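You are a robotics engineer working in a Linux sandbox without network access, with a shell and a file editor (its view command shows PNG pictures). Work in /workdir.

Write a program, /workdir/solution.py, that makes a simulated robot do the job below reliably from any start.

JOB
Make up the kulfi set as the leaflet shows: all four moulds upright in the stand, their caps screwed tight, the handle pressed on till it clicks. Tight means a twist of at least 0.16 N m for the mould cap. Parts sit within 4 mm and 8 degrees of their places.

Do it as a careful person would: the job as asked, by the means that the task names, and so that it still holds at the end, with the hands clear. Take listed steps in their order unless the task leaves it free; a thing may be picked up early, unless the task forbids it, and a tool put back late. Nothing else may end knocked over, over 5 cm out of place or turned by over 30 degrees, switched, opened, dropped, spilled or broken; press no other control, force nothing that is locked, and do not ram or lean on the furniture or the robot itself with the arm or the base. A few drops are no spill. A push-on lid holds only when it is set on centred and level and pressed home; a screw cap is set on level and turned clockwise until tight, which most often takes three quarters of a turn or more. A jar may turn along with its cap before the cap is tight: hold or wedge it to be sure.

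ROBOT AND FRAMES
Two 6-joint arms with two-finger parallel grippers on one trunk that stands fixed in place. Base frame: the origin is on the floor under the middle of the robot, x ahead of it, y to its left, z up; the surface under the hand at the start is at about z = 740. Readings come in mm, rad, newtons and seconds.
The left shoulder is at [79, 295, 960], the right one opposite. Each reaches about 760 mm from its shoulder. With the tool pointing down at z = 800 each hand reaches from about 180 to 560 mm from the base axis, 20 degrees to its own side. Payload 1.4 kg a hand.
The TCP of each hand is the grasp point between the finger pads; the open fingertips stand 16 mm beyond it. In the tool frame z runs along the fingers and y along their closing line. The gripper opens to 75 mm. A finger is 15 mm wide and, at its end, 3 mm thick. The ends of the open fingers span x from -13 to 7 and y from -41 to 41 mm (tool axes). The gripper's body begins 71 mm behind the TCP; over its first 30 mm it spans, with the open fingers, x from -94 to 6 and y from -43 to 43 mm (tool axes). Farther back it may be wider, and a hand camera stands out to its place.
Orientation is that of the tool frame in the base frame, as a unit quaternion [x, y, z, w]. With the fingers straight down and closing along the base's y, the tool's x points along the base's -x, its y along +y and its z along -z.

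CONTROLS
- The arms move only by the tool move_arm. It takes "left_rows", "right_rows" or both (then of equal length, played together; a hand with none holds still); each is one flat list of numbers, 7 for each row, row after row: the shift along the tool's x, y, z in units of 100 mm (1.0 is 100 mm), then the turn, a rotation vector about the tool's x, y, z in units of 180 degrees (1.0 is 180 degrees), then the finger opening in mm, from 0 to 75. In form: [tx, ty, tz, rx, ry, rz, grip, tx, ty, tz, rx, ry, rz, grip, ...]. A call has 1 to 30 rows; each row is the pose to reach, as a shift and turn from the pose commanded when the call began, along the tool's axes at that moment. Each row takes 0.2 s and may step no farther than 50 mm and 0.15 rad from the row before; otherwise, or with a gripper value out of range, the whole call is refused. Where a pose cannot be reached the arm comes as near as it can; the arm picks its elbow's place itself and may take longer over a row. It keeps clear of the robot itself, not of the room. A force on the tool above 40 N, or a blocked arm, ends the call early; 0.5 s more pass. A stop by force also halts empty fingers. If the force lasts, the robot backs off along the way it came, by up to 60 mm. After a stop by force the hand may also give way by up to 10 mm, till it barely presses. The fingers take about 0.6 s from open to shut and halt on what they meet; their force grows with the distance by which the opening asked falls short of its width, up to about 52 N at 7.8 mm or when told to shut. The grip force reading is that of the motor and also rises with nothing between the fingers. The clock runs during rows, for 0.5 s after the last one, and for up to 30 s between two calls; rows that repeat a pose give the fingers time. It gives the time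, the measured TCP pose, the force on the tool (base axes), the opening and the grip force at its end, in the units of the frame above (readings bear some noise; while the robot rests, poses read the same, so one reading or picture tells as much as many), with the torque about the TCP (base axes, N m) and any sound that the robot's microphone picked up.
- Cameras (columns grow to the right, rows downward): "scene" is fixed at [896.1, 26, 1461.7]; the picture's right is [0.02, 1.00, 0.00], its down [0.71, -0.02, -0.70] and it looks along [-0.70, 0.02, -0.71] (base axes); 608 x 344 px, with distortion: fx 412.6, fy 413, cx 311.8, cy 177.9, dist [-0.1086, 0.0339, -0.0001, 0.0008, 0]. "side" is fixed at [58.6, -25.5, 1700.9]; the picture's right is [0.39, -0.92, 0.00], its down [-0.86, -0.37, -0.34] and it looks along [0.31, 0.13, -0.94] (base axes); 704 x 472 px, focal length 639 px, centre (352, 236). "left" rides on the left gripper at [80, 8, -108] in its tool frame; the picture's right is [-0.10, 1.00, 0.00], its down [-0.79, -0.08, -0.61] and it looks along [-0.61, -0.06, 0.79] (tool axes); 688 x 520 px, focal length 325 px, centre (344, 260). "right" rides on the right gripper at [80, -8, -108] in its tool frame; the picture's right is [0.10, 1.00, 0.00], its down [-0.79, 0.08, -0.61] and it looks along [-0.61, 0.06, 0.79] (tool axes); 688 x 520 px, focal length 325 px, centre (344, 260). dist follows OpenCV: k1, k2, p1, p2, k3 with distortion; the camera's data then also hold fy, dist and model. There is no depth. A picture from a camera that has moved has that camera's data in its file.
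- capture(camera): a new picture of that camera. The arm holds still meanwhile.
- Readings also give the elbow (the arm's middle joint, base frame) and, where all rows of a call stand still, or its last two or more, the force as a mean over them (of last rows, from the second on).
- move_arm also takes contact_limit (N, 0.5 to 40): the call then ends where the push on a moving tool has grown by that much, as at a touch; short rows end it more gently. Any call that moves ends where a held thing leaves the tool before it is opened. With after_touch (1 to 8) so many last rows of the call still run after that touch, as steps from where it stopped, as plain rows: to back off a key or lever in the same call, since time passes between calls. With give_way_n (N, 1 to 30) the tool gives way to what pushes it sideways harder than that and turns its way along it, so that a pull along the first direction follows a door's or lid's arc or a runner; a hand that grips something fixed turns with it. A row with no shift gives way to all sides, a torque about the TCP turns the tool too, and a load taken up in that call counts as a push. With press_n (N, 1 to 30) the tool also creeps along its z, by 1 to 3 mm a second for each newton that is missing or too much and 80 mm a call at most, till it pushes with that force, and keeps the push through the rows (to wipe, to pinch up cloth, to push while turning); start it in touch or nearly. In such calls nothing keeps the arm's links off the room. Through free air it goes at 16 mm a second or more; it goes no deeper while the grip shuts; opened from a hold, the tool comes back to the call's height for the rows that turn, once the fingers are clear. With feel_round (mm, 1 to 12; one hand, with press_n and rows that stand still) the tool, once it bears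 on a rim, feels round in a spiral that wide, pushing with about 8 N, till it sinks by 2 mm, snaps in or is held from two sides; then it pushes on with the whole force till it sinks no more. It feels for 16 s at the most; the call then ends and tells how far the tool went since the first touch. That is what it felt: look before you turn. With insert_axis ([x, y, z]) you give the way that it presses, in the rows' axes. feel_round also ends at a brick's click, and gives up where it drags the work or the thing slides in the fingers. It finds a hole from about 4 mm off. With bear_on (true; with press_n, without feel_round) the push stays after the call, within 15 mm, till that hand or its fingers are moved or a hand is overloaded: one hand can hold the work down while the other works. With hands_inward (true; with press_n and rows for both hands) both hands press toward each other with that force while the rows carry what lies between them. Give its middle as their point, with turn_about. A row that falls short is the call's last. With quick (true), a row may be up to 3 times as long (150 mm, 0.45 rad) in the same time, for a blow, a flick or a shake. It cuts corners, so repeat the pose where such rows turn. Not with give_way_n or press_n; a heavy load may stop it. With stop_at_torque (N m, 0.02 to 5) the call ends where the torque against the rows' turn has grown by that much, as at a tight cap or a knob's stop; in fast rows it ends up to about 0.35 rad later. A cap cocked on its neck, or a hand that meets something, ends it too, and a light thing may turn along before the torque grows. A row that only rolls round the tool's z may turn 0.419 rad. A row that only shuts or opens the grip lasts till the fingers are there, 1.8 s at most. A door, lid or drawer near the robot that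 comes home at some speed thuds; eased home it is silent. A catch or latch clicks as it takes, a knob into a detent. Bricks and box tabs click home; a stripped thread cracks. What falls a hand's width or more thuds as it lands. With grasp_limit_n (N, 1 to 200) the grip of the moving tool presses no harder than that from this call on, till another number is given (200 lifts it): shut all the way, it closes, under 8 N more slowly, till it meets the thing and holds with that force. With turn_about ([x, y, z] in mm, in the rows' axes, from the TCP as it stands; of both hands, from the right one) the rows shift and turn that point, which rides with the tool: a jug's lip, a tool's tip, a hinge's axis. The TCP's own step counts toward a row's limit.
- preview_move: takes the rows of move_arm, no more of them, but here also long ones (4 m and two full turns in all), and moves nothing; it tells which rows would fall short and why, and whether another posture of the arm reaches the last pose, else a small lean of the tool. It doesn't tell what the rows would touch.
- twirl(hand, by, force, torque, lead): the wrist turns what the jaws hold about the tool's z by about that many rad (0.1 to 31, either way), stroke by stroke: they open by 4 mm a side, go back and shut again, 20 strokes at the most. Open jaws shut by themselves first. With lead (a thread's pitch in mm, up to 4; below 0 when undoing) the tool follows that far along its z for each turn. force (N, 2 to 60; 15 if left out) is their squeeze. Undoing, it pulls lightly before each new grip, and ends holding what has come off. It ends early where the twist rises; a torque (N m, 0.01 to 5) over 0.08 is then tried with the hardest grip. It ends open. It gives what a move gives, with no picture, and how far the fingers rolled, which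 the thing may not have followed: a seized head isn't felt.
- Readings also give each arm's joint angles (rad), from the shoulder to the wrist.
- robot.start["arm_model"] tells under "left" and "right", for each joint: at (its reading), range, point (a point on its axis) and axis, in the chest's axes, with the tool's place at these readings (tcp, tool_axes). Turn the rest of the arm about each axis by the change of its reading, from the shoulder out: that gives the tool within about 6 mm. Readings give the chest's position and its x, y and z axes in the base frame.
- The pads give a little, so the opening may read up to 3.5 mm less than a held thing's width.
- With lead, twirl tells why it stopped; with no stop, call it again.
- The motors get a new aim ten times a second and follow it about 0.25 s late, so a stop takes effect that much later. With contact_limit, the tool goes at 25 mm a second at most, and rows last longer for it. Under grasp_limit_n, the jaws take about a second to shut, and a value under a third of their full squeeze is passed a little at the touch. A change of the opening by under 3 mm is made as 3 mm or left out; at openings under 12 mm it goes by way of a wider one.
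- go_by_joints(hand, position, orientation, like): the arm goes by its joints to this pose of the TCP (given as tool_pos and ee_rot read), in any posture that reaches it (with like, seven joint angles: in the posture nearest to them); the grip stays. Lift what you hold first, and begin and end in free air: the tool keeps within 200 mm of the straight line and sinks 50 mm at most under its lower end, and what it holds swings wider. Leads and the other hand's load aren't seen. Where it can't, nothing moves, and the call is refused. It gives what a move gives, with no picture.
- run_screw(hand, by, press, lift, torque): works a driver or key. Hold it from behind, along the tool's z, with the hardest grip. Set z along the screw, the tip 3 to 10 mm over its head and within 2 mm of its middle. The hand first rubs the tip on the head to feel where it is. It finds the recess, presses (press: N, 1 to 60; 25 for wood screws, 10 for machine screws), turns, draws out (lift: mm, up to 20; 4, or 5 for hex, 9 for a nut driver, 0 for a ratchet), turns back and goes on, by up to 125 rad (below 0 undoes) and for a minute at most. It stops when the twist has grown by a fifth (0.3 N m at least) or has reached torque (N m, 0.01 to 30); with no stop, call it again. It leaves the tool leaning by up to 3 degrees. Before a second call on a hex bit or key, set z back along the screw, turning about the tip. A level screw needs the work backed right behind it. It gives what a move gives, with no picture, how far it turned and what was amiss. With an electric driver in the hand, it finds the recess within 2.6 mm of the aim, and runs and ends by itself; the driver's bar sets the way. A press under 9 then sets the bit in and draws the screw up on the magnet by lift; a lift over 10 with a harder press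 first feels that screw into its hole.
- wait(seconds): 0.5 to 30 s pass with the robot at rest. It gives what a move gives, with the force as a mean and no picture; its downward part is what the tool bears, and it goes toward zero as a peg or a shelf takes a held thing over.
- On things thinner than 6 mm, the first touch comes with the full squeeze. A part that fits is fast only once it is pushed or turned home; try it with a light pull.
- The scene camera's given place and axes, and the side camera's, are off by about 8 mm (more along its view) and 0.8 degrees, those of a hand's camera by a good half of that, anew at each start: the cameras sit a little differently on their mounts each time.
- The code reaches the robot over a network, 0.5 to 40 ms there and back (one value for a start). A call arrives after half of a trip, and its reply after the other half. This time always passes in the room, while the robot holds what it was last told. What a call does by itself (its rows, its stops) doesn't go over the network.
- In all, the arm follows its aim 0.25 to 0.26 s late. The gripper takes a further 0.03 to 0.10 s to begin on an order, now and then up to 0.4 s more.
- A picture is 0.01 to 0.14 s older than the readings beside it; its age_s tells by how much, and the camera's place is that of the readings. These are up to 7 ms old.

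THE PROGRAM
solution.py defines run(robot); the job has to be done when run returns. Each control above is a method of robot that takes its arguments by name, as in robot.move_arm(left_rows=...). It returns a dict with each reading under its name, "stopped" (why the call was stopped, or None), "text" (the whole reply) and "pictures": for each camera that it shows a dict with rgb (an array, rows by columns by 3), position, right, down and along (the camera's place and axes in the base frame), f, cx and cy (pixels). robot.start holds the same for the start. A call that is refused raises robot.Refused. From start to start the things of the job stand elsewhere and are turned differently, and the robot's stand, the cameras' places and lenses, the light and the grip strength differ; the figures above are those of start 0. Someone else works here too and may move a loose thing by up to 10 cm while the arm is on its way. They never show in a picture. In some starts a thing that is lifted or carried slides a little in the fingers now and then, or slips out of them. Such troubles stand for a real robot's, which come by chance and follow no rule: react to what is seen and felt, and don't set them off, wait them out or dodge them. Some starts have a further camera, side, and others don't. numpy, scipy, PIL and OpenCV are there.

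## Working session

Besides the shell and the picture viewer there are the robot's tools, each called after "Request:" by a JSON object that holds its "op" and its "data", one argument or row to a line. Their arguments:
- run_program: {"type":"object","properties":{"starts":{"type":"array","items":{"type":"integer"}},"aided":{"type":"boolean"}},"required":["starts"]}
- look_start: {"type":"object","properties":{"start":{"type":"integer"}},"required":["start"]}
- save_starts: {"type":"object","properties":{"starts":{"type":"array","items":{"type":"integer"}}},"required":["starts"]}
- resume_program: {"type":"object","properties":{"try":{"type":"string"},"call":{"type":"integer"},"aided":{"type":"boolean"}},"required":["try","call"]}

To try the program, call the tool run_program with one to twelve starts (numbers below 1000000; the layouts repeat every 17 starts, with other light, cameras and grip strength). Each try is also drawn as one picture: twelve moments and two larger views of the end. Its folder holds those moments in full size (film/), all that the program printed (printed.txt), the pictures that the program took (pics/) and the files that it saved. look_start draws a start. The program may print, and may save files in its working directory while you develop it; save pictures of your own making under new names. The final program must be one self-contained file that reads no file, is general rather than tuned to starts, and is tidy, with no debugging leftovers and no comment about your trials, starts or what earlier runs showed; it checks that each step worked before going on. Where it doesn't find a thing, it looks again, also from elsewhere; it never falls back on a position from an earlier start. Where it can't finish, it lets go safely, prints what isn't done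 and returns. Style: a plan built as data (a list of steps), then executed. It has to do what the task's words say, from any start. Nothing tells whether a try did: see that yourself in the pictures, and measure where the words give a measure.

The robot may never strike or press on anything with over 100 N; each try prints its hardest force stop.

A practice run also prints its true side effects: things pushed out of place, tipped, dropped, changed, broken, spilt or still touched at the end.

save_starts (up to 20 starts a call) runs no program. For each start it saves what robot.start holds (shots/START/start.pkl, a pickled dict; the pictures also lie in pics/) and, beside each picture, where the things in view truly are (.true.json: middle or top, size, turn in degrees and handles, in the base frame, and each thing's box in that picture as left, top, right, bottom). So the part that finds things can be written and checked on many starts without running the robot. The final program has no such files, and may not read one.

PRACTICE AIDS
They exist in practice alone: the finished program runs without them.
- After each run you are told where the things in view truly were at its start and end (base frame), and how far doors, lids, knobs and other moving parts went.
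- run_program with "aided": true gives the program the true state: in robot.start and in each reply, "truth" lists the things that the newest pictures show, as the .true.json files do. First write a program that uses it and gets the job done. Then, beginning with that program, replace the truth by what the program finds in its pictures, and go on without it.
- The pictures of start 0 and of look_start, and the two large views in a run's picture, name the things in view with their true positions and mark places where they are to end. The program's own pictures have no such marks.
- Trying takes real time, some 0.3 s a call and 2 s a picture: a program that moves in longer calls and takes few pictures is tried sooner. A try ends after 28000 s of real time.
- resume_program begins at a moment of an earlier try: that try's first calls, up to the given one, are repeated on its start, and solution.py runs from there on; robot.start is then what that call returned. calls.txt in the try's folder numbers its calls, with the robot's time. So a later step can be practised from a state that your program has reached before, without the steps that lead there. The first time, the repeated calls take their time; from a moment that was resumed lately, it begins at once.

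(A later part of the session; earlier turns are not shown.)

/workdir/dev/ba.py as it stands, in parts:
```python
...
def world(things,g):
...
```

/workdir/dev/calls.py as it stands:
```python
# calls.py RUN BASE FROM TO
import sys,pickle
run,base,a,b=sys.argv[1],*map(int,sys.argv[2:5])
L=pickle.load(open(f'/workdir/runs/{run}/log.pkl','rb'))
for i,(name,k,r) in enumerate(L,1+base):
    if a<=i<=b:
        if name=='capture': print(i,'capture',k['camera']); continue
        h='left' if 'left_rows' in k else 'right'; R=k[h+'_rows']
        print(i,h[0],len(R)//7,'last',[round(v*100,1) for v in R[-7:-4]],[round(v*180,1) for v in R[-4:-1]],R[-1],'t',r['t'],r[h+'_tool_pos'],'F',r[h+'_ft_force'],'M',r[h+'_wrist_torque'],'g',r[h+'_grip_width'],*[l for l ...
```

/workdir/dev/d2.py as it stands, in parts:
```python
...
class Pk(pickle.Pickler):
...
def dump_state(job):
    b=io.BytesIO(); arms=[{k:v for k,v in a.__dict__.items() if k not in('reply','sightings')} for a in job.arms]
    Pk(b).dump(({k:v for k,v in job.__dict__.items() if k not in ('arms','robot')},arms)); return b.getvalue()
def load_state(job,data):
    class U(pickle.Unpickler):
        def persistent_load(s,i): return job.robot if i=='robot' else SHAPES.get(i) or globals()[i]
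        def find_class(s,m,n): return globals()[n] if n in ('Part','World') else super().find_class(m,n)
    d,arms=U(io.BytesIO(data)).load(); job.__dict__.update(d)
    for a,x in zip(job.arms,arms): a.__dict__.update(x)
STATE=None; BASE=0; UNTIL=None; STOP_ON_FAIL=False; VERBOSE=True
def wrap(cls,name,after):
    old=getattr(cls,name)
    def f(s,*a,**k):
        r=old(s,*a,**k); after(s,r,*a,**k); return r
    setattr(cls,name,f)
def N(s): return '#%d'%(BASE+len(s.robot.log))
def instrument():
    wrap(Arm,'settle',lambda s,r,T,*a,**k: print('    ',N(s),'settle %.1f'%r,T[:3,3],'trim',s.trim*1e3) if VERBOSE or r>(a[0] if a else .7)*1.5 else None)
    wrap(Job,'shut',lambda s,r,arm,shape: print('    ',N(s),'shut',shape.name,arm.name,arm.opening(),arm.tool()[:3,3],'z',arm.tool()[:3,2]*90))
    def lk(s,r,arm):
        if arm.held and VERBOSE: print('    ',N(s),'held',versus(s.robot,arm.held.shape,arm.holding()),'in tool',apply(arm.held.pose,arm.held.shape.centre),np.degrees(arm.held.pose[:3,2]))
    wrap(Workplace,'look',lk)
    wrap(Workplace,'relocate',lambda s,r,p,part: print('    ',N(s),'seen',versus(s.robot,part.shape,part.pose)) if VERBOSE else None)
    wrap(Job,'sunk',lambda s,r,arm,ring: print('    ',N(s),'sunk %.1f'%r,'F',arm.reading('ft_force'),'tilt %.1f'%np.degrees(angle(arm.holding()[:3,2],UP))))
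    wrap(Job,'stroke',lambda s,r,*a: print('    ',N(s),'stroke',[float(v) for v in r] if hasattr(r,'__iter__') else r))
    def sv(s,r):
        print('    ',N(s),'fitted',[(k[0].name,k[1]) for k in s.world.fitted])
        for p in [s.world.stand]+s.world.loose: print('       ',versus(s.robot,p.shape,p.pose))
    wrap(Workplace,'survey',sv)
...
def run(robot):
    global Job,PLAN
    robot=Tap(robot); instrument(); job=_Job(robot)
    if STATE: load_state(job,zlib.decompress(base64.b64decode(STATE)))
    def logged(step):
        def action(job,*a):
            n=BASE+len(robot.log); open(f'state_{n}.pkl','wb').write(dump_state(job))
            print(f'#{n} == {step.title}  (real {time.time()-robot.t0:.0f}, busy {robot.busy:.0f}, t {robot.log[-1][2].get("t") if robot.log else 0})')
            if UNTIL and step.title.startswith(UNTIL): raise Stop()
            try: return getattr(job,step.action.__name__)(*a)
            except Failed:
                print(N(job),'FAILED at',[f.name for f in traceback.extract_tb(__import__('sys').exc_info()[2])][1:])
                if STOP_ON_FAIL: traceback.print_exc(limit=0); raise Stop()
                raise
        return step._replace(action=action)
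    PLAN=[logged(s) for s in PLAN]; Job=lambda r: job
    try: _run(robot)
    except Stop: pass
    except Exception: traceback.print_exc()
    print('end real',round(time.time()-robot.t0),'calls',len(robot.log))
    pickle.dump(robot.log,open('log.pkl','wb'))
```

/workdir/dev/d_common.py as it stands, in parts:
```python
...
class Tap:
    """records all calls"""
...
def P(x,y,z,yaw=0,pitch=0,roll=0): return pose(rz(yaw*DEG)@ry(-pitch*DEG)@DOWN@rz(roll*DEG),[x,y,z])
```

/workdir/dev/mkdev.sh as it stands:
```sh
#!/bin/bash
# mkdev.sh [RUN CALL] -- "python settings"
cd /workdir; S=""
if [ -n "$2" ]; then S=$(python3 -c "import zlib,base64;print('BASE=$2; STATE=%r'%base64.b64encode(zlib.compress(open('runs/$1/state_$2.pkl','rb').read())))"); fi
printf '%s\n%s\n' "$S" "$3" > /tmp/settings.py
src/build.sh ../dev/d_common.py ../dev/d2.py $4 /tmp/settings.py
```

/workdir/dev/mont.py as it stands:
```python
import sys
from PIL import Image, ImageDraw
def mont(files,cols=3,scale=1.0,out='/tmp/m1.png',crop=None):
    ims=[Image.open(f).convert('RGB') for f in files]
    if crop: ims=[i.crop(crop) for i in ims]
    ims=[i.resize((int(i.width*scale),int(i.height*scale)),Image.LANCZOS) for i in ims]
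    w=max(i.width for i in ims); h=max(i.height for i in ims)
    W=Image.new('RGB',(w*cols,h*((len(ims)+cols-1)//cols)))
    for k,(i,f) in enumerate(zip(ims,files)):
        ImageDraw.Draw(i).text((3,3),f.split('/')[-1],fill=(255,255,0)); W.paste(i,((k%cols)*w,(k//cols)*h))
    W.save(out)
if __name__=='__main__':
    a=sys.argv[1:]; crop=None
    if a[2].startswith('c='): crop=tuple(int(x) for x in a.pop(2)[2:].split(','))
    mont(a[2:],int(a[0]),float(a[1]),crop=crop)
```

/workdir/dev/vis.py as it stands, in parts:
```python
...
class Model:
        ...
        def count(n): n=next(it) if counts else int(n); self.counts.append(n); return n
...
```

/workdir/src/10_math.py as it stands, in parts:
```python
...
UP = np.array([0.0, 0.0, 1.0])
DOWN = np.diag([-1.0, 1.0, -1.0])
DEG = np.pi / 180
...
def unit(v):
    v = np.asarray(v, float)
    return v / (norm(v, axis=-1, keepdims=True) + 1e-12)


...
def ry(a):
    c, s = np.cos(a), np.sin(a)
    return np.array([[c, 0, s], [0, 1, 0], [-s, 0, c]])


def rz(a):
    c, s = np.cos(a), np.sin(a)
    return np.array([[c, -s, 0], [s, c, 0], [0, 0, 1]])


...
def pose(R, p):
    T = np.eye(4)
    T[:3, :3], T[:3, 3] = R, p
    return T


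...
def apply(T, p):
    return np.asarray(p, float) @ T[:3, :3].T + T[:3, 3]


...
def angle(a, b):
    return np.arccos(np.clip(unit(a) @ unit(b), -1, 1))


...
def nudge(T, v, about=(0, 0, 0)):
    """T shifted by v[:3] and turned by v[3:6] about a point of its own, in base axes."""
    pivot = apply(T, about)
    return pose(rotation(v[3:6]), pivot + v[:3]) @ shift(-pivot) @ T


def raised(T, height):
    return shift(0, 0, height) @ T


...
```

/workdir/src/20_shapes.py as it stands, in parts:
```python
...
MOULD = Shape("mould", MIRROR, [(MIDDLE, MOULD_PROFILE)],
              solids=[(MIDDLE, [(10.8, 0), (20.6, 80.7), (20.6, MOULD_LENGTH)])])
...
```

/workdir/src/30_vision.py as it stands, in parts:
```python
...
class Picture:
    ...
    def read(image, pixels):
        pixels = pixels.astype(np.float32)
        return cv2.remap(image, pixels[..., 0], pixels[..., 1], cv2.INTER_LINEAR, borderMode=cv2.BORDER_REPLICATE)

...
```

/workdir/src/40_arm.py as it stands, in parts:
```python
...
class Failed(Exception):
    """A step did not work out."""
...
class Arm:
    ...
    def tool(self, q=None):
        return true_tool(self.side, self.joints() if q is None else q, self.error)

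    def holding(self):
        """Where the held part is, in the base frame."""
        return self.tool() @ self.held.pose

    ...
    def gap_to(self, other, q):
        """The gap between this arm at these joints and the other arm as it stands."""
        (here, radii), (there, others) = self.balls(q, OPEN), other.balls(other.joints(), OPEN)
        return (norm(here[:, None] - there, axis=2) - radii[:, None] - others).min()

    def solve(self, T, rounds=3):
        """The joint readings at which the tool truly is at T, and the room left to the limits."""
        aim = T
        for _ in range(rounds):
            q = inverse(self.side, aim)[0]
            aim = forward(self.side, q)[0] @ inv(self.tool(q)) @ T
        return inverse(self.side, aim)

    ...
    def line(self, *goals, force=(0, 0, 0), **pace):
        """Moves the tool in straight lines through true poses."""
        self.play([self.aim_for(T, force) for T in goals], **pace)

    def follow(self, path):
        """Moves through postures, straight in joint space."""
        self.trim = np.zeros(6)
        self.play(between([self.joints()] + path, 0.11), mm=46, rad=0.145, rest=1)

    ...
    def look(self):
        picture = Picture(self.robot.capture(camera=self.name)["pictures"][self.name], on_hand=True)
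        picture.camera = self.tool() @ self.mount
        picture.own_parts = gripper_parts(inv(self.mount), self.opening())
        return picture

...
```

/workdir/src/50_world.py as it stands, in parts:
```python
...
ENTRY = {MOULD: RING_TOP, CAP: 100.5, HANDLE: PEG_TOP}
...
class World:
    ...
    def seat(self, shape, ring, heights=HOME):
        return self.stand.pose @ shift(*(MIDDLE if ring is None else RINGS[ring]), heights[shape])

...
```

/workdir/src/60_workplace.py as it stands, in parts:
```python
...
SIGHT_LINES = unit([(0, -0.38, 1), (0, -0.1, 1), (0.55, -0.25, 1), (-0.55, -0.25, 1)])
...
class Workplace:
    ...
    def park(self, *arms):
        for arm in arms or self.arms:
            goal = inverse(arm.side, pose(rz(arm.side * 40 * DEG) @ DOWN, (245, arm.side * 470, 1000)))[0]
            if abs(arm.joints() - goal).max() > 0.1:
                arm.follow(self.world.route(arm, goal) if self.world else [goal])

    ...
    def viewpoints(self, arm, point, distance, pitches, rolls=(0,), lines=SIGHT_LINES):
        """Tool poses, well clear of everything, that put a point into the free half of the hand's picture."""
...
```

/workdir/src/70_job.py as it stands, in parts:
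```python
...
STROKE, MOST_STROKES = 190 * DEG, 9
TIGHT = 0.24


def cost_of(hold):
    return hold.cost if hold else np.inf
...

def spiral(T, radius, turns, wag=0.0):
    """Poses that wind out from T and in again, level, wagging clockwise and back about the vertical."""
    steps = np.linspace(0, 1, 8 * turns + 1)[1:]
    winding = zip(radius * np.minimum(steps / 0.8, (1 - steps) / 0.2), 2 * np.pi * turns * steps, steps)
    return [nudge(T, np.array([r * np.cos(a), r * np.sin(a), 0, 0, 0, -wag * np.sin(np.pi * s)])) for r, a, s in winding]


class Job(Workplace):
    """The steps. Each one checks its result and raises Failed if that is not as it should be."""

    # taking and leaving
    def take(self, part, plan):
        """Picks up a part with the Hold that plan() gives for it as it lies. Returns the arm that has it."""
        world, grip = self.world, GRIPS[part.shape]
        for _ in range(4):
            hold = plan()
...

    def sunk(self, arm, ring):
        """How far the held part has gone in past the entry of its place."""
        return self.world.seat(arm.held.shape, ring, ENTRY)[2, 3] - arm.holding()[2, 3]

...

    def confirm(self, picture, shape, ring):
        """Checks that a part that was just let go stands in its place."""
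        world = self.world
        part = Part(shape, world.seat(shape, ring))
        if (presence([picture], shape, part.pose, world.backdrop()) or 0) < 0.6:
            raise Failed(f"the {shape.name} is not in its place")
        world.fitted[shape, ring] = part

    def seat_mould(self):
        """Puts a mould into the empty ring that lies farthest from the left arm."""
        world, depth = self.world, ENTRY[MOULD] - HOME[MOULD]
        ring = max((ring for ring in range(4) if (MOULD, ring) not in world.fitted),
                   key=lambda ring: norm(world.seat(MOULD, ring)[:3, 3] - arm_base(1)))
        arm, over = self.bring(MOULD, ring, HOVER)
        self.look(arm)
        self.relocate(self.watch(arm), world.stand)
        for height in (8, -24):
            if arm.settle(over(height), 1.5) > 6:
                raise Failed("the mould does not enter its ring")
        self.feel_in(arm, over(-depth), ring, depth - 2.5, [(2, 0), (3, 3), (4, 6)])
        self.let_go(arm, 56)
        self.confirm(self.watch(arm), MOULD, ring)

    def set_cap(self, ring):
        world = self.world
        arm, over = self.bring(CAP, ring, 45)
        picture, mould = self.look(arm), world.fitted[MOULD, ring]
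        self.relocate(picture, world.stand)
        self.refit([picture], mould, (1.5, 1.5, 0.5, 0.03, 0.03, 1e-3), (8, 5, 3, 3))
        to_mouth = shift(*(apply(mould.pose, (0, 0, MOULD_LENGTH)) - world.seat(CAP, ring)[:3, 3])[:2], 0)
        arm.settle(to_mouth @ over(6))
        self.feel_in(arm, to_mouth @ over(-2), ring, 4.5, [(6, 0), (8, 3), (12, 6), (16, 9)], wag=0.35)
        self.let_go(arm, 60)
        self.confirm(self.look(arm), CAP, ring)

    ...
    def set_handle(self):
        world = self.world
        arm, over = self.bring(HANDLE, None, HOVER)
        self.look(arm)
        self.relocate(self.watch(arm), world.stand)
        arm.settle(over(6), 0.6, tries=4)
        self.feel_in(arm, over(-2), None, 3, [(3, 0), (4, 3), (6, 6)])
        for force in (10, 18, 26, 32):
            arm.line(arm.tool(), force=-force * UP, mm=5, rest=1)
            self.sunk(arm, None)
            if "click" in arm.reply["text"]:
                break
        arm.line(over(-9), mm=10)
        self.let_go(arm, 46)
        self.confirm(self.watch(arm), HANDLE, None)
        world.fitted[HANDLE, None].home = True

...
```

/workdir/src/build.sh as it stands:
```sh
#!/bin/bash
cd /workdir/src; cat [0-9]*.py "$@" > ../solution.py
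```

```bash
cd /workdir && for r in 009 010 011 012; do echo == $r; cut -c1-200 runs/${r}_start0/printed.txt | tail -32; done; python3 dev/calls.py 021_start0 189 200 209
```

```text
== 009
#2 aligned right t 56.8 [374.3  19.9 876.6] z [-0.   0.1] lag [1.6 0.4 5.2] F [1.4, 1.1, -0.3] M [-0.03, 0.04, 0.01] g 46.6 25.6
   cap [([378.0, 15.0, 869.0], -152.0, 0)] mould [([377.0, 17.0, 804.0], -123.0, 0)] rel 331.0 stand [([415.0, 55.0, 779.0], -90.0, 0)]
#4 down right t 58.0 [376.1  20.4 870.3] z [0.2 0.3] lag [1.5 0.4 4.4] F [0.0, -0.6, -0.7] M [0.0, 0.01, 0.04] g 46.6 25.8
   cap [([378.0, 16.0, 862.0], -152.0, 0)] mould [([377.0, 17.0, 804.0], -123.0, 0)] rel 331.0 stand [([415.0, 55.0, 779.0], -90.0, 0)]
#6 down right t 59.4 [376.   20.5 869.4] z [0.2 0.4] lag [ 1.4  0.4 11.6] F [1.6, 2.7, 4.9] M [-0.06, 0.14, 0.03] g 46.6 26.0
   cap [([378.0, 16.0, 861.0], -152.0, 0)] mould [([377.0, 17.0, 804.0], -123.0, 0)] rel 331.0 stand [([415.0, 55.0, 779.0], -90.0, 0)]
#8 turn0 right t 61.0 [376.   22.8 868.7] z [0.3 0.6] lag [-0.4  2.2 10.9] F [-7.6, -9.0, 0.2] M [0.1, -0.03, 0.06] g 46.6 25.6
   cap [([375.0, 20.0, 861.0], 179.0, 1)] mould [([376.0, 19.0, 805.0], -149.0, 4)] rel 328.0 stand [([415.0, 55.0, 779.0], -90.0, 0)]
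#10 turn10 right t 62.5 [379.   22.8 866.9] z [0.8 1.1] lag [0. 0. 0.] F [5.4, 5.7, 10.4] M [-0.05, 0.15, 0.09] g 46.6 25.9
   cap [([376.0, 20.0, 860.0], 150.0, 1)] mould [([377.0, 19.0, 805.0], -176.0, 3)] rel 326.0 stand [([415.0, 55.0, 779.0], -90.0, 0)]
#12 turn20 right t 64.2 [381.2  19.8 857.6] z [-0.   0.4] lag [0. 0. 0.] F [5.7, 3.9, 14.0] M [-0.33, 0.15, 0.12] g 46.6 25.5
   cap [([378.0, 19.0, 853.0], 117.0, 1)] mould [([377.0, 19.0, 804.0], 171.0, 1)] rel 306.0 stand [([415.0, 56.0, 779.0], -90.0, 0)]
#14 turn30 right t 65.8 [380.9  18.3 855.1] z [-0.5  0.8] lag [0. 0. 0.] F [-3.2, -2.3, 21.8] M [-0.55, 0.22, 0.17] g 46.6 25.3
   cap [([379.0, 18.0, 852.0], 88.0, 2)] mould [([378.0, 18.0, 804.0], 168.0, 2)] rel 280.0 stand [([415.0, 56.0, 779.0], -90.0, 0)]
#16 turn30 right t 67.6 [379.   18.7 853.1] z [-1.5  2.1] lag [0. 0. 0.] F [-1.4, -7.0, 29.6] M [-0.43, 0.39, 0.18] g 46.4 25.4
   cap [([378.0, 20.0, 852.0], 47.0, 1)] mould [([377.0, 19.0, 804.0], 166.0, 1)] rel 241.0 stand [([415.0, 56.0, 779.0], -90.0, 0)]
== 010
#1 relaxed right t 68.5 [378.   19.6 853.5] z [-1.3  1.6] lag [-2.3  3.9  0.3] F [-3.8, -9.1, 27.0] M [-0.34, 0.56, 0.17] g 46.4 25.4
   cap [([377.0, 20.0, 852.0], 46.0, 1)] mould [([377.0, 20.0, 804.0], 166.0, 1)] rel 240.0 stand [([415.0, 56.0, 779.0], -90.0, 0)]
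Traceback (most recent call last):
  File "solution.py", line 641, in run
    R.set_grip(60); R.line(at(-60,880)); turn(-60,100,20); R.line(at(100,857),mm=8,rest=1); R.settle(at(100,857),1.5,2); st('back')
                                         ~~~~^^^^^^^^^^^^
  File "solution.py", line 638, in turn
    R.send([R.aim_for(at(y0+(y1-y0)*(i+1)/n,z)) for i in range(n)],**k)
    ~~~~~~^^^^^^^^^^^^^^^^^^^^^^^^^^^^^^^^^^^^^^^^^^^^^^^^^^^^^^^^^^^^^
  File "solution.py", line 483, in send
    self.call("move_arm", **{f"{self.name}_rows": rows}, **options)
    ~~~~~~~~~^^^^^^^^^^^^^^^^^^^^^^^^^^^^^^^^^^^^^^^^^^^^^^^^^^^^^^
  File "solution.py", line 474, in call
    self.reply = getattr(self.robot, control)(**arguments)
                 ~~~~~~~~~~~~~~~~~~~~~~~~~~~~^^^^^^^^^^^^^
  File "solution.py", line 586, in f
    r=getattr(s._r,name)(**k); s.log.append((name,k,r)); s.note(r); return r
Refused: row 1 steps farther than a row can; nothing moved
== 011
#5 aligned right t 59.8 [374.1  20.4 875.9] z [-0.1  0. ] lag [-0.7  0.4  2.5] F [0.6, -0.2, 0.2] M [0.0, 0.02, 0.03] g 46.3 49.9
    dq [-0.9 -4.3 -3.4  6.2 -8.1 -5.8]
   cap [([377.0, 16.0, 868.0], -152.0, 0)] mould [([377.0, 17.0, 804.0], -123.0, 0)] rel 331.0 stand [([415.0, 55.0, 779.0], -90.0, 0)]
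#7 down 866 right t 61.8 [374.2  20.6 869.6] z [-0.1  0.1] lag [-0.4  0.6  3.7] F [0.6, 0.6, 1.7] M [0.02, 0.03, 0.01] g 46.3 49.8
    dq [  0.8  -0.7 -13.5  14.1  -1.9  -1.1]
   cap [([377.0, 16.0, 861.0], -152.0, 0)] mould [([377.0, 17.0, 804.0], -123.0, 0)] rel 331.0 stand [([415.0, 55.0, 779.0], -90.0, 0)]
#9 down 860 right t 63.7 [374.9  21.5 869.5] z [0.1 0.3] lag [0.3 1.5 9.6] F [3.5, 4.6, 5.6] M [-0.02, 0.07, 0.03] g 46.3 50.5
    dq [  0.8  -4.1 -31.3  30.3  -1.9   0.9]
   cap [([377.0, 17.0, 861.0], -152.0, 0)] mould [([378.0, 18.0, 804.0], -123.0, 1)] rel 331.0 stand [([415.0, 55.0, 779.0], -90.0, 0)]
#11 down 850 right t 65.7 [374.9  22.7 867.5] z [0.6 0.9] lag [ 0.2  2.6 17.9] F [0.3, 1.9, 6.3] M [-0.04, 0.16, 0.0] g 46.4 51.0
    dq [  2.7 -23.1 -30.7  34.6  -0.9   2.8]
   cap [([377.0, 19.0, 860.0], -152.0, 3)] mould [([377.0, 18.0, 805.0], -124.0, 2)] rel 332.0 stand [([415.0, 55.0, 779.0], -90.0, 0)]
#13 down 840 right t 67.7 [374.2  21.  860.1] z [0.8 0.3] lag [-0.6  0.8 20.3] F [-1.0, 0.6, 6.7] M [-0.12, 0.18, 0.01] g 46.4 51.1
    dq [  4.7 -28.5 -29.5  44.9   8.1   5.7]
   cap [([376.0, 17.0, 853.0], -152.0, 2)] mould [([377.0, 18.0, 805.0], -128.0, 2)] rel 336.0 stand [([416.0, 56.0, 779.0], -90.0, 0)]
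#15 down 830 right t 69.7 [374.7  20.3 859.8] z [1.2 0.3] lag [-0.1 -0.  30.1] F [1.1, 1.6, 10.6] M [-0.25, 0.31, -0.03] g 46.3 49.9
    dq [  4.6 -45.4 -37.8  65.1  13.1   5.7]
   cap [([376.0, 17.0, 853.0], -152.0, 2)] mould [([377.0, 18.0, 804.0], -128.0, 2)] rel 336.0 stand [([416.0, 56.0, 779.0], -90.0, 0)]
#17 down 820 right t 71.7 [374.5  20.3 858.6] z [1.4 0.2] lag [-0.4 -0.  38.9] F [2.8, 2.0, 13.6] M [-0.26, 0.38, -0.03] g 46.3 50.1
    dq [  6.5 -57.6 -50.8  89.4  17.1   5.6]
   cap [([376.0, 17.0, 853.0], -152.0, 2)] mould [([377.0, 18.0, 804.0], -128.0, 2)] rel 336.0 stand [([416.0, 56.0, 779.0], -90.0, 0)]
#19 down 830 right t 73.7 [374.   19.7 859.1] z [1.4 0.2] lag [-0.9 -0.6 29.3] F [-2.5, -2.2, 8.5] M [-0.21, 0.22, -0.04] g 46.3 50.0
    dq [  6.6 -48.4 -28.8  60.1  17.1   5.7]
   cap [([376.0, 16.0, 853.0], -152.0, 2)] mould [([377.0, 18.0, 804.0], -128.0, 2)] rel 336.0 stand [([416.0, 56.0, 779.0], -90.0, 0)]
#21 down 850 right t 76.0 [374.4  19.9 860.8] z [1.1 0.2] lag [-0.3 -0.1 11. ] F [-6.4, -6.5, 0.8] M [-0.11, -0.06, -0.05] g 46.3 50.1
    dq [  4.7 -25.1   2.3   8.6  13.1   5.8]
   cap [([376.0, 17.0, 853.0], -152.0, 2)] mould [([377.0, 18.0, 805.0], -128.0, 2)] rel 336.0 stand [([416.0, 56.0, 779.0], -90.0, 0)]
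#23 down 860 right t 78.0 [373.9  21.6 868. ] z [1.  0.4] lag [-0.8  1.6  8.3] F [-4.3, -3.8, 0.8] M [0.0, -0.06, -0.01] g 46.3 49.9
    dq [  6.8 -20.1   3.7   0.3  10.1   5.9]
   cap [([376.0, 18.0, 860.0], -152.0, 2)] mould [([377.0, 20.0, 811.0], -128.0, 2)] rel 336.0 stand [([416.0, 56.0, 779.0], -90.0, 0)]
== 012
#6 down [374.8  21.3 869.5] z[0.1 0.2] F[2.32, 2.9, 3.39] Mz 0.03 W[-11.8 -15.   -7.7] [ 361. -318.   61.]   cap [377.0, 17.0, 861.0] t0 mould -123.0 t0 rel 331.0
#8 5 [373.5  22.9 867.7] z[0.1 0.8] F[-1.26, -1.55, 6.55] Mz 0.03 W[-0.6 -1.5 -7.4] [ 30. -32.   7.]   cap [376.0, 18.0, 861.0] t1 mould -123.0 t2 rel 331.0
#10 10 [372.6  23.8 865.4] z[-0.2  1.1] F[-2.06, -2.05, 10.31] Mz -0.01 W[  1.4   0.9 -10.8] [-34.  19.  -3.]   cap [376.0, 20.0, 860.0] t3 mould -124.0 t3 rel 332.0
#12 press [371.1  23.7 861.5] z[-0.8  1. ] F[-0.51, -0.35, 18.04] Mz -0.03 W[  5.4   6.  -16.8] [-160.  131.  -22.]   cap [375.0, 19.0, 857.0] t9 mould -125.0 t4 rel 332.0
#14 turn [373.   17.6 857.2] z[-0.6 -1.5] F[-3.46, -3.11, 15.51] Mz 0.02 W[  5.9   5.3 -15.5] [-125.  146.  -21.]   cap [373.0, 14.0, 853.0] t4 mould -132.0 t3 rel 300.0
#16 turn [374.1  17.4 856.3] z[-1.5 -1.2] F[1.93, 2.33, 17.35] Mz 0.05 W[ -4.6  -5.1 -18.6] [ 114. -114.  -22.]   cap [372.0, 16.0, 853.0] t4 mould -135.0 t3 rel 263.0
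#18 turn [375.3  17.4 857. ] z[-1.7 -0.5] F[1.92, 1.81, 16.91] Mz 0.07 W[ -7.1  -6.6 -19.1] [ 144. -174.  -50.]   cap [373.0, 19.0, 852.0] t3 mould -138.0 t3 rel 226.0
#20 turn [373.9  15.6 856.2] z[-1.7 -0. ] F[2.05, 1.97, 16.39] Mz 0.08 W[ -0.4  -0.5 -16.5] [-25.  -9. -16.]   cap [375.0, 20.0, 852.0] t3 mould -141.0 t3 rel 189.0
#22 relax [377.4  17.4 860.9] z[-0.9  0.6] F[-0.12, 0.46, -1.92] Mz 0.01 W[1.7 1.1 2.6] [-61.  34.  10.]   cap [375.0, 20.0, 852.0] t3 mould -142.0 t3 rel 189.0
#27 regrip [373.9  19.7 867.3] z[-0.1 -0.2] F[-0.31, -0.71, -0.51] Mz -0.04 W[-2.7 -3.8 -1.2] [ 93. -72.  21.]   cap [376.0, 17.0, 854.0] t0 mould -142.0 t0 rel 189.0
#29 press [372.2  20.1 860.4] z[-0.7 -0.1] F[1.73, 1.86, 18.97] Mz -0.03 W[  0.7   0.6 -18.1] [-21.  21.  -1.]   cap [375.0, 17.0, 852.0] t0 mould -142.0 t0 rel 190.0
#31 turn [374.   19.2 859.2] z[-0.6 -0.9] F[-0.35, 0.26, 17.75] Mz 0.12 W[  1.    0.2 -17.8] [ -7.  25. -11.]   cap [375.0, 17.0, 851.0] t1 mould -144.0 t1 rel 153.0
#33 turn [375.7  18.4 859.3] z[-0.6 -1.1] F[-0.17, -0.04, 17.38] Mz 0.09 W[ -2.9  -4.1 -19.3] [ 95. -70. -18.]   cap [375.0, 18.0, 851.0] t1 mould -145.0 t1 rel 114.0
#35 turn [376.6  16.6 859.2] z[-1.2 -0.7] F[2.1, 2.57, 18.41] Mz 0.09 W[ -6.6  -6.3 -20. ] [ 147. -161.  -44.]   cap [375.0, 18.0, 851.0] t1 mould -148.0 t1 rel 77.0
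#37 turn [374.4  13.8 859.6] z[-1.4 -0.5] F[2.1, 1.86, 18.06] Mz 0.12 W[ -0.4  -0.7 -18.2] [ -1. -12. -11.]   cap [376.0, 17.0, 850.0] t1 mould -150.0 t1 rel 39.0
#39 relax [377.6  15.9 864.7] z[-0.7  0.2] F[-3.17, -2.25, -1.74] Mz 0.08 W[-1.1 -1.2 -0.1] [ 25. -38. -10.]   cap [377.0, 17.0, 852.0] t1 mould -150.0 t1 rel 38.0
#44 regrip [373.1  19.4 865. ] z[-0.4 -0.4] F[2.66, 3.4, 0.36] Mz -0.04 W[-2.7 -4.  -0.5] [ 96. -73.  23.]   cap [375.0, 16.0, 851.0] t0 mould -150.0 t0 rel 38.0
#46 press [371.3  19.8 859.9] z[-1.  -0.2] F[2.16, 2.54, 19.08] Mz -0.01 W[ -1.6  -2.4 -18.9] [ 50. -39.  14.]   cap [375.0, 16.0, 850.0] t0 mould -150.0 t0 rel 38.0
#48 turn [373.7  19.5 859.7] z[-0.7 -0.9] F[-1.58, -1.57, 17.1] Mz 0.03 W[ -0.4  -1.3 -18.5] [28. -9. -7.]   cap [374.0, 17.0, 850.0] t1 mould -152.0 t1 rel 2.0
#50 turn [375.9  18.  860. ] z[-0.9 -1.1] F[-0.6, 0.02, 17.55] Mz 0.09 W[-12.6 -13.2 -22.8] [ 318. -302.  -38.]   cap [374.0, 17.0, 850.0] t1 mould -154.0 t1 rel 324.0
#52 turn [375.6  16.5 859.1] z[-1.2 -0.9] F[1.69, 1.79, 18.13] Mz 0.08 W[ -3.6  -4.3 -19.2] [ 93. -92. -28.]   cap [374.0, 18.0, 849.0] t2 mould -156.0 t1 rel 286.0
#54 turn [374.   14.2 859.5] z[-1.3 -0.5] F[2.25, 2.48, 18.56] Mz 0.1 W[  1.   -0.  -17.9] [-21.  20.  -4.]   cap [375.0, 17.0, 849.0] t1 mould -160.0 t1 rel 250.0
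#56 relax [376.8  15.3 864. ] z[-0.7  0. ] F[-1.04, -0.22, 0.09] Mz 0.05 W[2.  1.3 1. ] [-41.  39.   5.]   cap [376.0, 17.0, 850.0] t1 mould -160.0 t1 rel 249.0
#62 regrip [374.3  20.4 865.1] z[0.1 0.2] F[-0.04, -0.23, 0.36] Mz 0.0 W[-1.  -1.6  0.5] [ 39. -23.  10.]   cap [377.0, 16.0, 850.0] t1 mould -160.0 t1 rel 250.0
200 l 1 last [0.0, 0.0, -0.0] [-0.0, 0.0, -0.0] 0.0 t 364.9 [408.0, 46.5, 923.2] F [-3.7, 1.7, -1.7] M [-0.01, -0.01, -0.01] g 46.6
201 capture left
202 l 16 last [-1.3, 3.3, 38.2] [-0.9, 1.0, -0.1] 0.0 t 368.7 [410.0, 46.7, 883.1] F [-0.9, 1.0, 0.5] M [0.01, -0.02, -0.03] g 46.6
203 l 13 last [-0.7, -0.3, -0.5] [0.1, -0.2, -0.0] 0.0 t 371.9 [410.8, 46.7, 884.7] F [-1.9, 1.1, -1.0] M [-0.01, -0.06, -0.02] g 46.6
204 l 13 last [-0.2, -0.0, 0.6] [0.1, 0.0, 0.0] 0.0 t 375.0 [411.6, 46.6, 884.4] F [-1.2, 0.3, 0.5] M [0.03, -0.05, -0.04] g 46.6
205 l 7 last [0.5, 9.1, 25.1] [-2.6, 0.4, 0.0] 0.0 t 376.9 [411.5, 47.5, 876.6] F [-3.4, 0.6, 5.8] M [0.03, 0.03, -0.02] g 46.6
206 l 26 last [0.2, 2.7, 5.7] [-0.9, 0.1, 0.0] 0.0 t 382.7 [409.9, 46.0, 876.1] F [1.6, -1.6, 8.4] M [0.03, 0.09, -0.1] g 46.6
207 l 27 last [0.6, 5.5, 11.4] [-1.7, 0.3, 0.0] 0.0 t 388.6 [409.4, 46.4, 875.2] F [-3.0, 0.4, 11.3] M [0.02, 0.12, -0.06] g 46.6
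208 l 28 last [7.8, 4.5, 10.6] [-1.0, 0.3, 10.1] 0.0 t 394.8 [406.6, 45.9, 874.3] F [-1.7, 1.1, 13.9] M [-0.12, 0.13, -0.13] g 46.6
209 l 5 last [-6.7, 2.0, 0.8] [-0.7, 0.2, -10.0] 0.0 t 396.3 [409.3, 45.9, 874.4] F [0.2, -0.4, 14.8] M [-0.05, 0.19, -0.13] g 46.6
```

```bash
cd /workdir && python3 - <<'E'
def sub(f,a,b,n=1):
    s=open(f).read(); assert s.count(a)>=1,(f,a); open(f,'w').write(s.replace(a,b,n))
J='src/70_job.py'
s=open(J).read(); a=s.index('def spiral('); b=s.index('class Job(')
s=s[:a]+'''def circling(T, about, radius=0.0, tilt=0.0, turns=2):
    """Poses that wind out from T and in again, shifted level and tilted about a point of the tool."""
    steps = np.linspace(0, 1, 10 * turns + 1)[1:]
    sizes = np.minimum(np.minimum(steps / (0.8 if radius else 0.1), (1 - steps) / 0.2), 1)
    ways = np.c_[np.cos(2 * np.pi * turns * steps), np.sin(2 * np.pi * turns * steps), 0 * steps] * sizes[:, None]
    return [nudge(T, np.r_[radius * way, tilt * np.cross(UP, way)], about) for way in ways]


'''+s[b:]
a=s.index('    def sunk('); b=s.index('    def confirm(')
s=s[:a]+'''    def sunk(self, arm, ring, force):
        """How far the held part has gone in past the entry of its place, while it is pushed with this force."""
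        return self.world.seat(arm.held.shape, ring, ENTRY)[2, 3] - arm.holding()[2, 3] - FLEX * force

    def feel_in(self, arm, T, ring, depth, searches):
        """Pushes the held part down from T, and circles (force, radius, tilt) till it has gone in so deep."""
        for force, radius, tilt in searches:
            poses = circling(T, arm.held.pose[:3, 3], radius, tilt * DEG) if radius or tilt else []
            arm.line(T, *[U for U in poses if arm.solve(U)[1] > 0.05], force=-force * UP, mm=6, rest=1)
            if self.sunk(arm, ring, force) > depth:
                return
        raise Failed(f"the {arm.held.shape.name} does not go in")

'''+s[b:]
s=s.replace('[(2, 0), (3, 3), (4, 6)]','[(2, 0, 0), (3, 3, 0), (4, 6, 0)]')
s=s.replace('ring, 4.5, [(6, 0), (8, 3), (12, 6), (16, 9)], wag=0.35)','ring, 5.5, CAP_SEARCH)')
s=s.replace('[(3, 0), (4, 3), (6, 6)]','[(3, 0, 0), (2, 3, 0), (3, 6, 0)]').replace('self.sunk(arm, None)','self.sunk(arm, None, force)')
s=s.replace('TIGHT = 0.24\n','TIGHT = 0.24\nFLEX = 0.2\nCAP_SEARCH = [(4, 0, 0), (4, 0, 6), (7, 0, 7), (4, 5, 7), (10, 0, 8)]\n')
open(J,'w').write(s)
D='dev/d2.py'
sub(D,"lambda s,r,arm,ring: print('    ',N(s),'sunk %.1f'%r,","lambda s,r,arm,ring,force: print('    ',N(s),'sunk %.1f'%r,force,")
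sub(D,"    def sv(s,r):","    wrap(Arm,'settle',lambda s,r,*a,**k: open(f'state_{N(s)[1:]}.pkl','wb').write(dump_state(JOB[0])))\n    def sv(s,r):")
sub(D,"job=_Job(robot)\n","job=_Job(robot); JOB.append(job)\n")
sub(D,"STATE=None;","JOB=[]; STATE=None;")
E
dev/mkdev.sh 019_start0 189 "STOP_ON_FAIL=True; UNTIL='set cap 2'"
```

```text
(no output)
```

Request:
{"op": "resume_program", "data": {
  "try": "019_start0",
  "call": 189,
  "aided": true
}}

```text
start 0: the program ran to its end; ended at 390 s after 18 calls; force stops 0; side effects: kulfi cap3 is still touched; picture: runs/022_start0/film.png
truly, at the start (base frame, mm): kulfi mould middle [298.0, 245.0, 768.0], turned -90.0 degrees; kulfi mould middle [298.0, 320.0, 768.0], turned -90.0 degrees; kulfi mould middle [433.0, 245.0, 768.0], turned -90.0 degrees; kulfi mould middle [433.0, 320.0, 768.0], turned -90.0 degrees; mould cap middle [282.0, 121.0, 760.0], turned 65.0 degrees; mould cap middle [363.0, -234.0, 760.0], turned -110.0 degrees; mould cap middle [456.0, -157.0, 760.0], turned 74.0 degrees; mould cap middle [289.0, -102.0, 760.0], turned 138.0 degrees; stand handle middle [266.0, -197.0, 763.0], turned -87.0 degrees; green kit board middle [365.0, 55.0, 750.0], turned -90.0 degrees; kulfi stand middle [415.0, 55.0, 779.0], turned -90.0 degrees; kulfi set leaflet middle [640.0, 60.0, 873.0], turned -94.0 degrees
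truly, at the end (base frame, mm): kulfi mould middle [409.0, 53.0, 804.0], turned -115.0 degrees; kulfi mould middle [407.0, -23.0, 804.0], turned -151.0 degrees; kulfi mould middle [331.0, -21.0, 804.0], turned -165.0 degrees; kulfi mould middle [332.0, 56.0, 805.0], turned -178.0 degrees; mould cap middle [282.0, 121.0, 760.0], turned 65.0 degrees; mould cap middle [363.0, -234.0, 760.0], turned -110.0 degrees; mould cap middle [456.0, -157.0, 760.0], turned 74.0 degrees; mould cap middle [409.0, 55.0, 861.0], turned -118.0 degrees; stand handle middle [267.0, -197.0, 764.0], turned -19.0 degrees; kulfi stand middle [369.0, 16.0, 779.0], turned -91.0 degrees; green kit board middle [365.0, 55.0, 750.0], turned -90.0 degrees; kulfi set leaflet middle [640.0, 60.0, 873.0], turned -94.0 degrees
#189 == set cap 1 on  (real 0, busy 0, t 0)
     #192 seen cap [ 290.2 -100.8  760.4] tilt 0.0 dir 89 | true [289.0, -102.0, 760.0] tilt 0 off [1.2 1.2 0.4]
     #193 settle 1.1 [ 290.2 -100.8  792.9] trim [0. 0. 0. 0. 0. 0.]
     #194 settle 0.8 [ 290.2 -100.8  770.9] trim [0. 0. 0. 0. 0. 0.]
     #195 shut cap left 46.6 [ 291.  -101.7  771.7] z [ -0.   -0.4 -90. ]
     #197 held cap [290.1 -99.7 806.9] tilt 1.4 dir -122 | true [289.0, -101.0, 806.0] tilt 0 off [1.1 1.3 0.9] in tool [-0.2 -0.  10.7] [ -0.9  -1.1 -57.3]
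     #200 held cap [408.3  54.2 906.7] tilt 2.1 dir 139 | true [408.0, 52.0, 908.0] tilt 2 off [ 0.3  2.2 -1.3] in tool [-0.3  0.1 11.4] [  0.2   0.2 -57.3]
     #200 seen stand [369.8  18.2 779.7] tilt 0.1 dir 49 | true [369.0, 16.0, 779.0] tilt 0 off [0.8 2.2 0.7]
     #201 settle 0.7 [408.7  55.4 877.6] trim [0. 0. 0. 0. 0. 0.]
     #202 sunk -0.3 4 F [ 4.9 -2.   9.2] tilt 0.2
     #203 sunk -0.6 4 F [ 3.4 -1.7  4.6] tilt 0.6
     #204 sunk -0.7 7 F [ 3.3 -1.8  8.9] tilt 0.6
     #205 sunk -0.5 4 F [ 3.5 -3.   4.6] tilt 0.4
     #207 sunk -0.0 10 F [ 2.2 -1.9 10.9] tilt 1.1
#207 FAILED at ['set_cap', 'feel_in']
<run_path>.Failed: the cap does not go in
end real 124 calls 18
```

```bash
cd /workdir && ls runs/022_start0/ && cat > dev/d3.py <<'E'
def run(robot):
    robot=Tap(robot); job=_Job(robot); load_state(job,zlib.decompress(base64.b64decode(STATE))); L,R=job.arms; w=job.world
    T=L.tool(); L.look()
    top=apply(w.fitted[MOULD,0].pose,(0,0,100))
    for d in (170,):
        for V in job.viewpoints(R,top+(0,-0,0),260,(58,50,42),lines=SIGHT_LINES[:1]):
            q=R.solve(V)[0]
            if R.gap_to(L,q)>30: R.follow([q]); R.look(); break
    job.park(R)
    L.line(raised(T,80)); L.follow([L.solve(P(330,20,1010,-62,88))[0]]); L.look()
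    c=apply(L.holding(),(0,0,0)); n=-L.holding()[:3,2]; print(c,n)
    best=None
    for yaw in range(20,100,10):
      for pitch in (30,40,50,60,70):
        Rm=rz(yaw*DEG)@ry(-pitch*DEG)@DOWN; V=pose(Rm,c-Rm@apply(R.mount,unit((0,-.3,1))*190)); q,room=R.solve(V)
        if room>.12 and R.gap_to(L,q)>15:
            cam=(V@R.mount)[:3,3]; a=angle(cam-c,n)
            if best is None or a<best[0]: best=(a,q)
    print(np.degrees(best[0])); R.follow([best[1]]); R.look()
    pickle.dump(robot.log,open('log.pkl','wb'))
E
dev/mkdev.sh 022_start0 201 "" ../dev/d3.py
```

```text
calls.txt
film
film.png
log.pkl
pics
printed.txt
solution.py
state_189.pkl
state_193.pkl
state_194.pkl
state_201.pkl
```

Request:
{"op": "resume_program", "data": {
  "try": "022_start0",
  "call": 201,
  "aided": true
}}

```text
start 0: the program ran to its end; ended at 385 s after 9 calls; force stops 0; side effects: kulfi cap3 is still touched; picture: runs/023_start0/film.png
truly, at the start (base frame, mm): kulfi mould middle [298.0, 245.0, 768.0], turned -90.0 degrees; kulfi mould middle [298.0, 320.0, 768.0], turned -90.0 degrees; kulfi mould middle [433.0, 245.0, 768.0], turned -90.0 degrees; kulfi mould middle [433.0, 320.0, 768.0], turned -90.0 degrees; mould cap middle [282.0, 121.0, 760.0], turned 65.0 degrees; mould cap middle [363.0, -234.0, 760.0], turned -110.0 degrees; mould cap middle [456.0, -157.0, 760.0], turned 74.0 degrees; mould cap middle [289.0, -102.0, 760.0], turned 138.0 degrees; stand handle middle [266.0, -197.0, 763.0], turned -87.0 degrees; green kit board middle [365.0, 55.0, 750.0], turned -90.0 degrees; kulfi stand middle [415.0, 55.0, 779.0], turned -90.0 degrees; kulfi set leaflet middle [640.0, 60.0, 873.0], turned -94.0 degrees
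truly, at the end (base frame, mm): kulfi mould middle [408.0, 53.0, 804.0], turned -107.0 degrees; kulfi mould middle [407.0, -23.0, 804.0], turned -151.0 degrees; kulfi mould middle [331.0, -21.0, 804.0], turned -165.0 degrees; kulfi mould middle [332.0, 56.0, 804.0], turned -178.0 degrees; mould cap middle [282.0, 121.0, 760.0], turned 65.0 degrees; mould cap middle [363.0, -234.0, 760.0], turned -110.0 degrees; mould cap middle [456.0, -157.0, 760.0], turned 74.0 degrees; mould cap middle [336.0, 13.0, 1009.0], turned -151.0 degrees; stand handle middle [267.0, -197.0, 764.0], turned -19.0 degrees; kulfi stand middle [369.0, 16.0, 779.0], turned -91.0 degrees; green kit board middle [365.0, 55.0, 750.0], turned -90.0 degrees; kulfi set leaflet middle [640.0, 60.0, 873.0], turned -94.0 degrees
[ 340.9    3.4 1009.3] [ 0.5 -0.9 -0. ]
26.519630056560768
```

```bash
cd /workdir && python3 dev/mont.py 2 1 $(ls runs/023_start0/pics/*.png | tail -4)
```

```text
(no output)
```

View /tmp/m1.png

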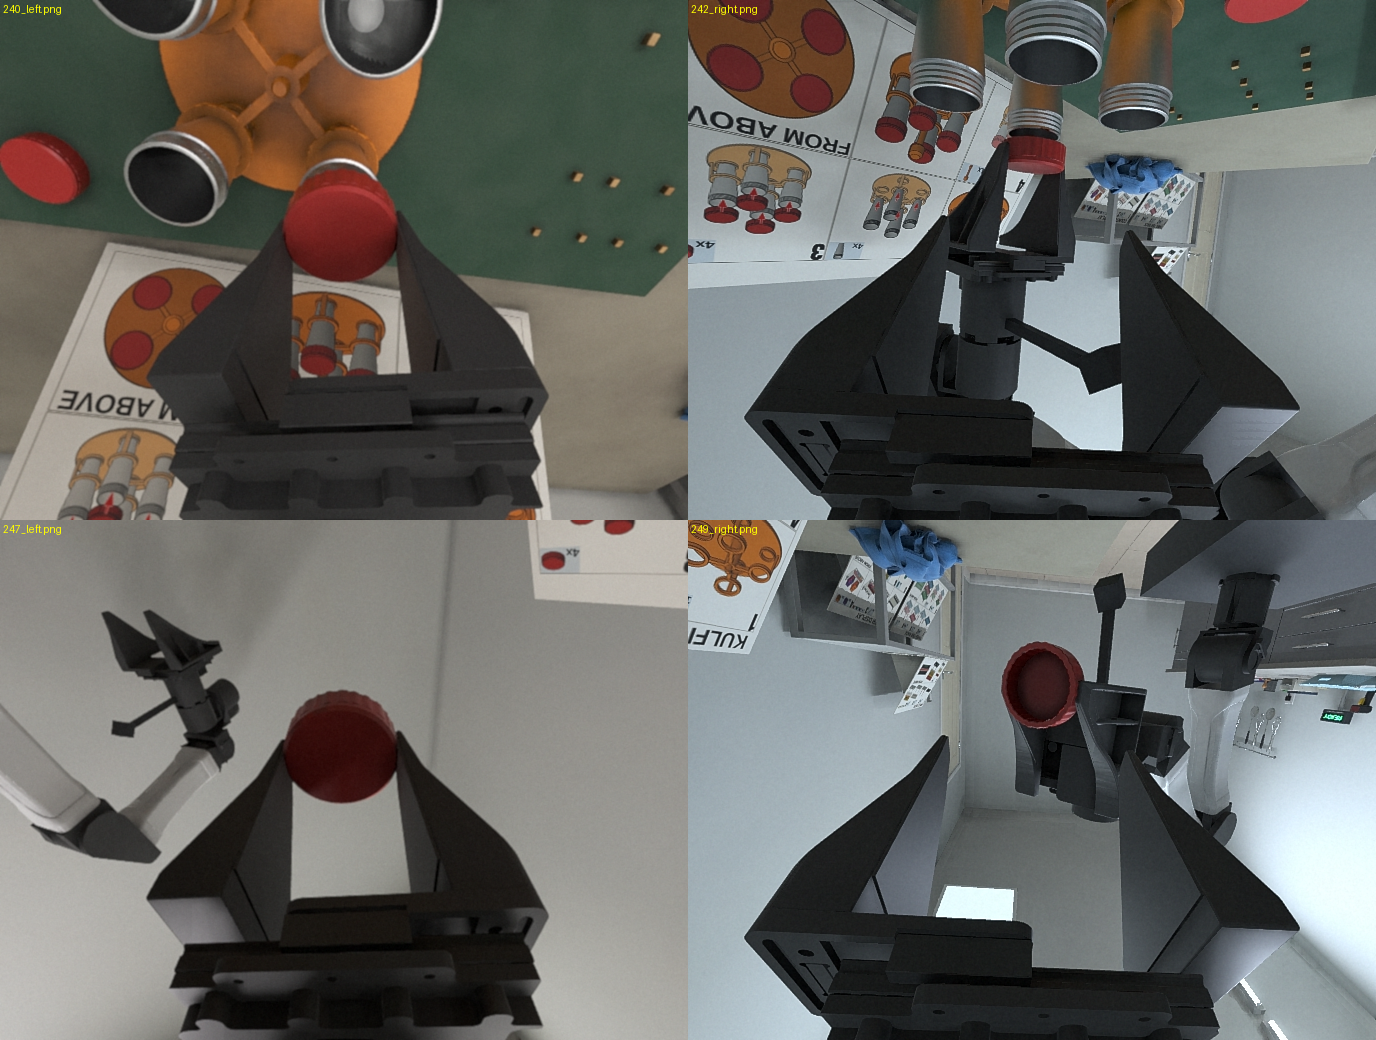

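```bash
cd /workdir && python3 - <<'E'
import cv2,numpy as np
a=cv2.imread('runs/023_start0/pics/249_right.png')[110:220,300:410]; a=np.clip((a/255.)**.6*255,0,255).astype(np.uint8)
b=cv2.imread('runs/023_start0/pics/242_right.png')[80:190,295:405]
c=cv2.imread('runs/023_start0/pics/242_right.png')[0:110,310:420]
cv2.imwrite('/tmp/m1.png',np.hstack([cv2.resize(x,None,fx=6,fy=6,interpolation=cv2.INTER_CUBIC) for x in (a,b,c)]))
E
```

```text
(no output)
```

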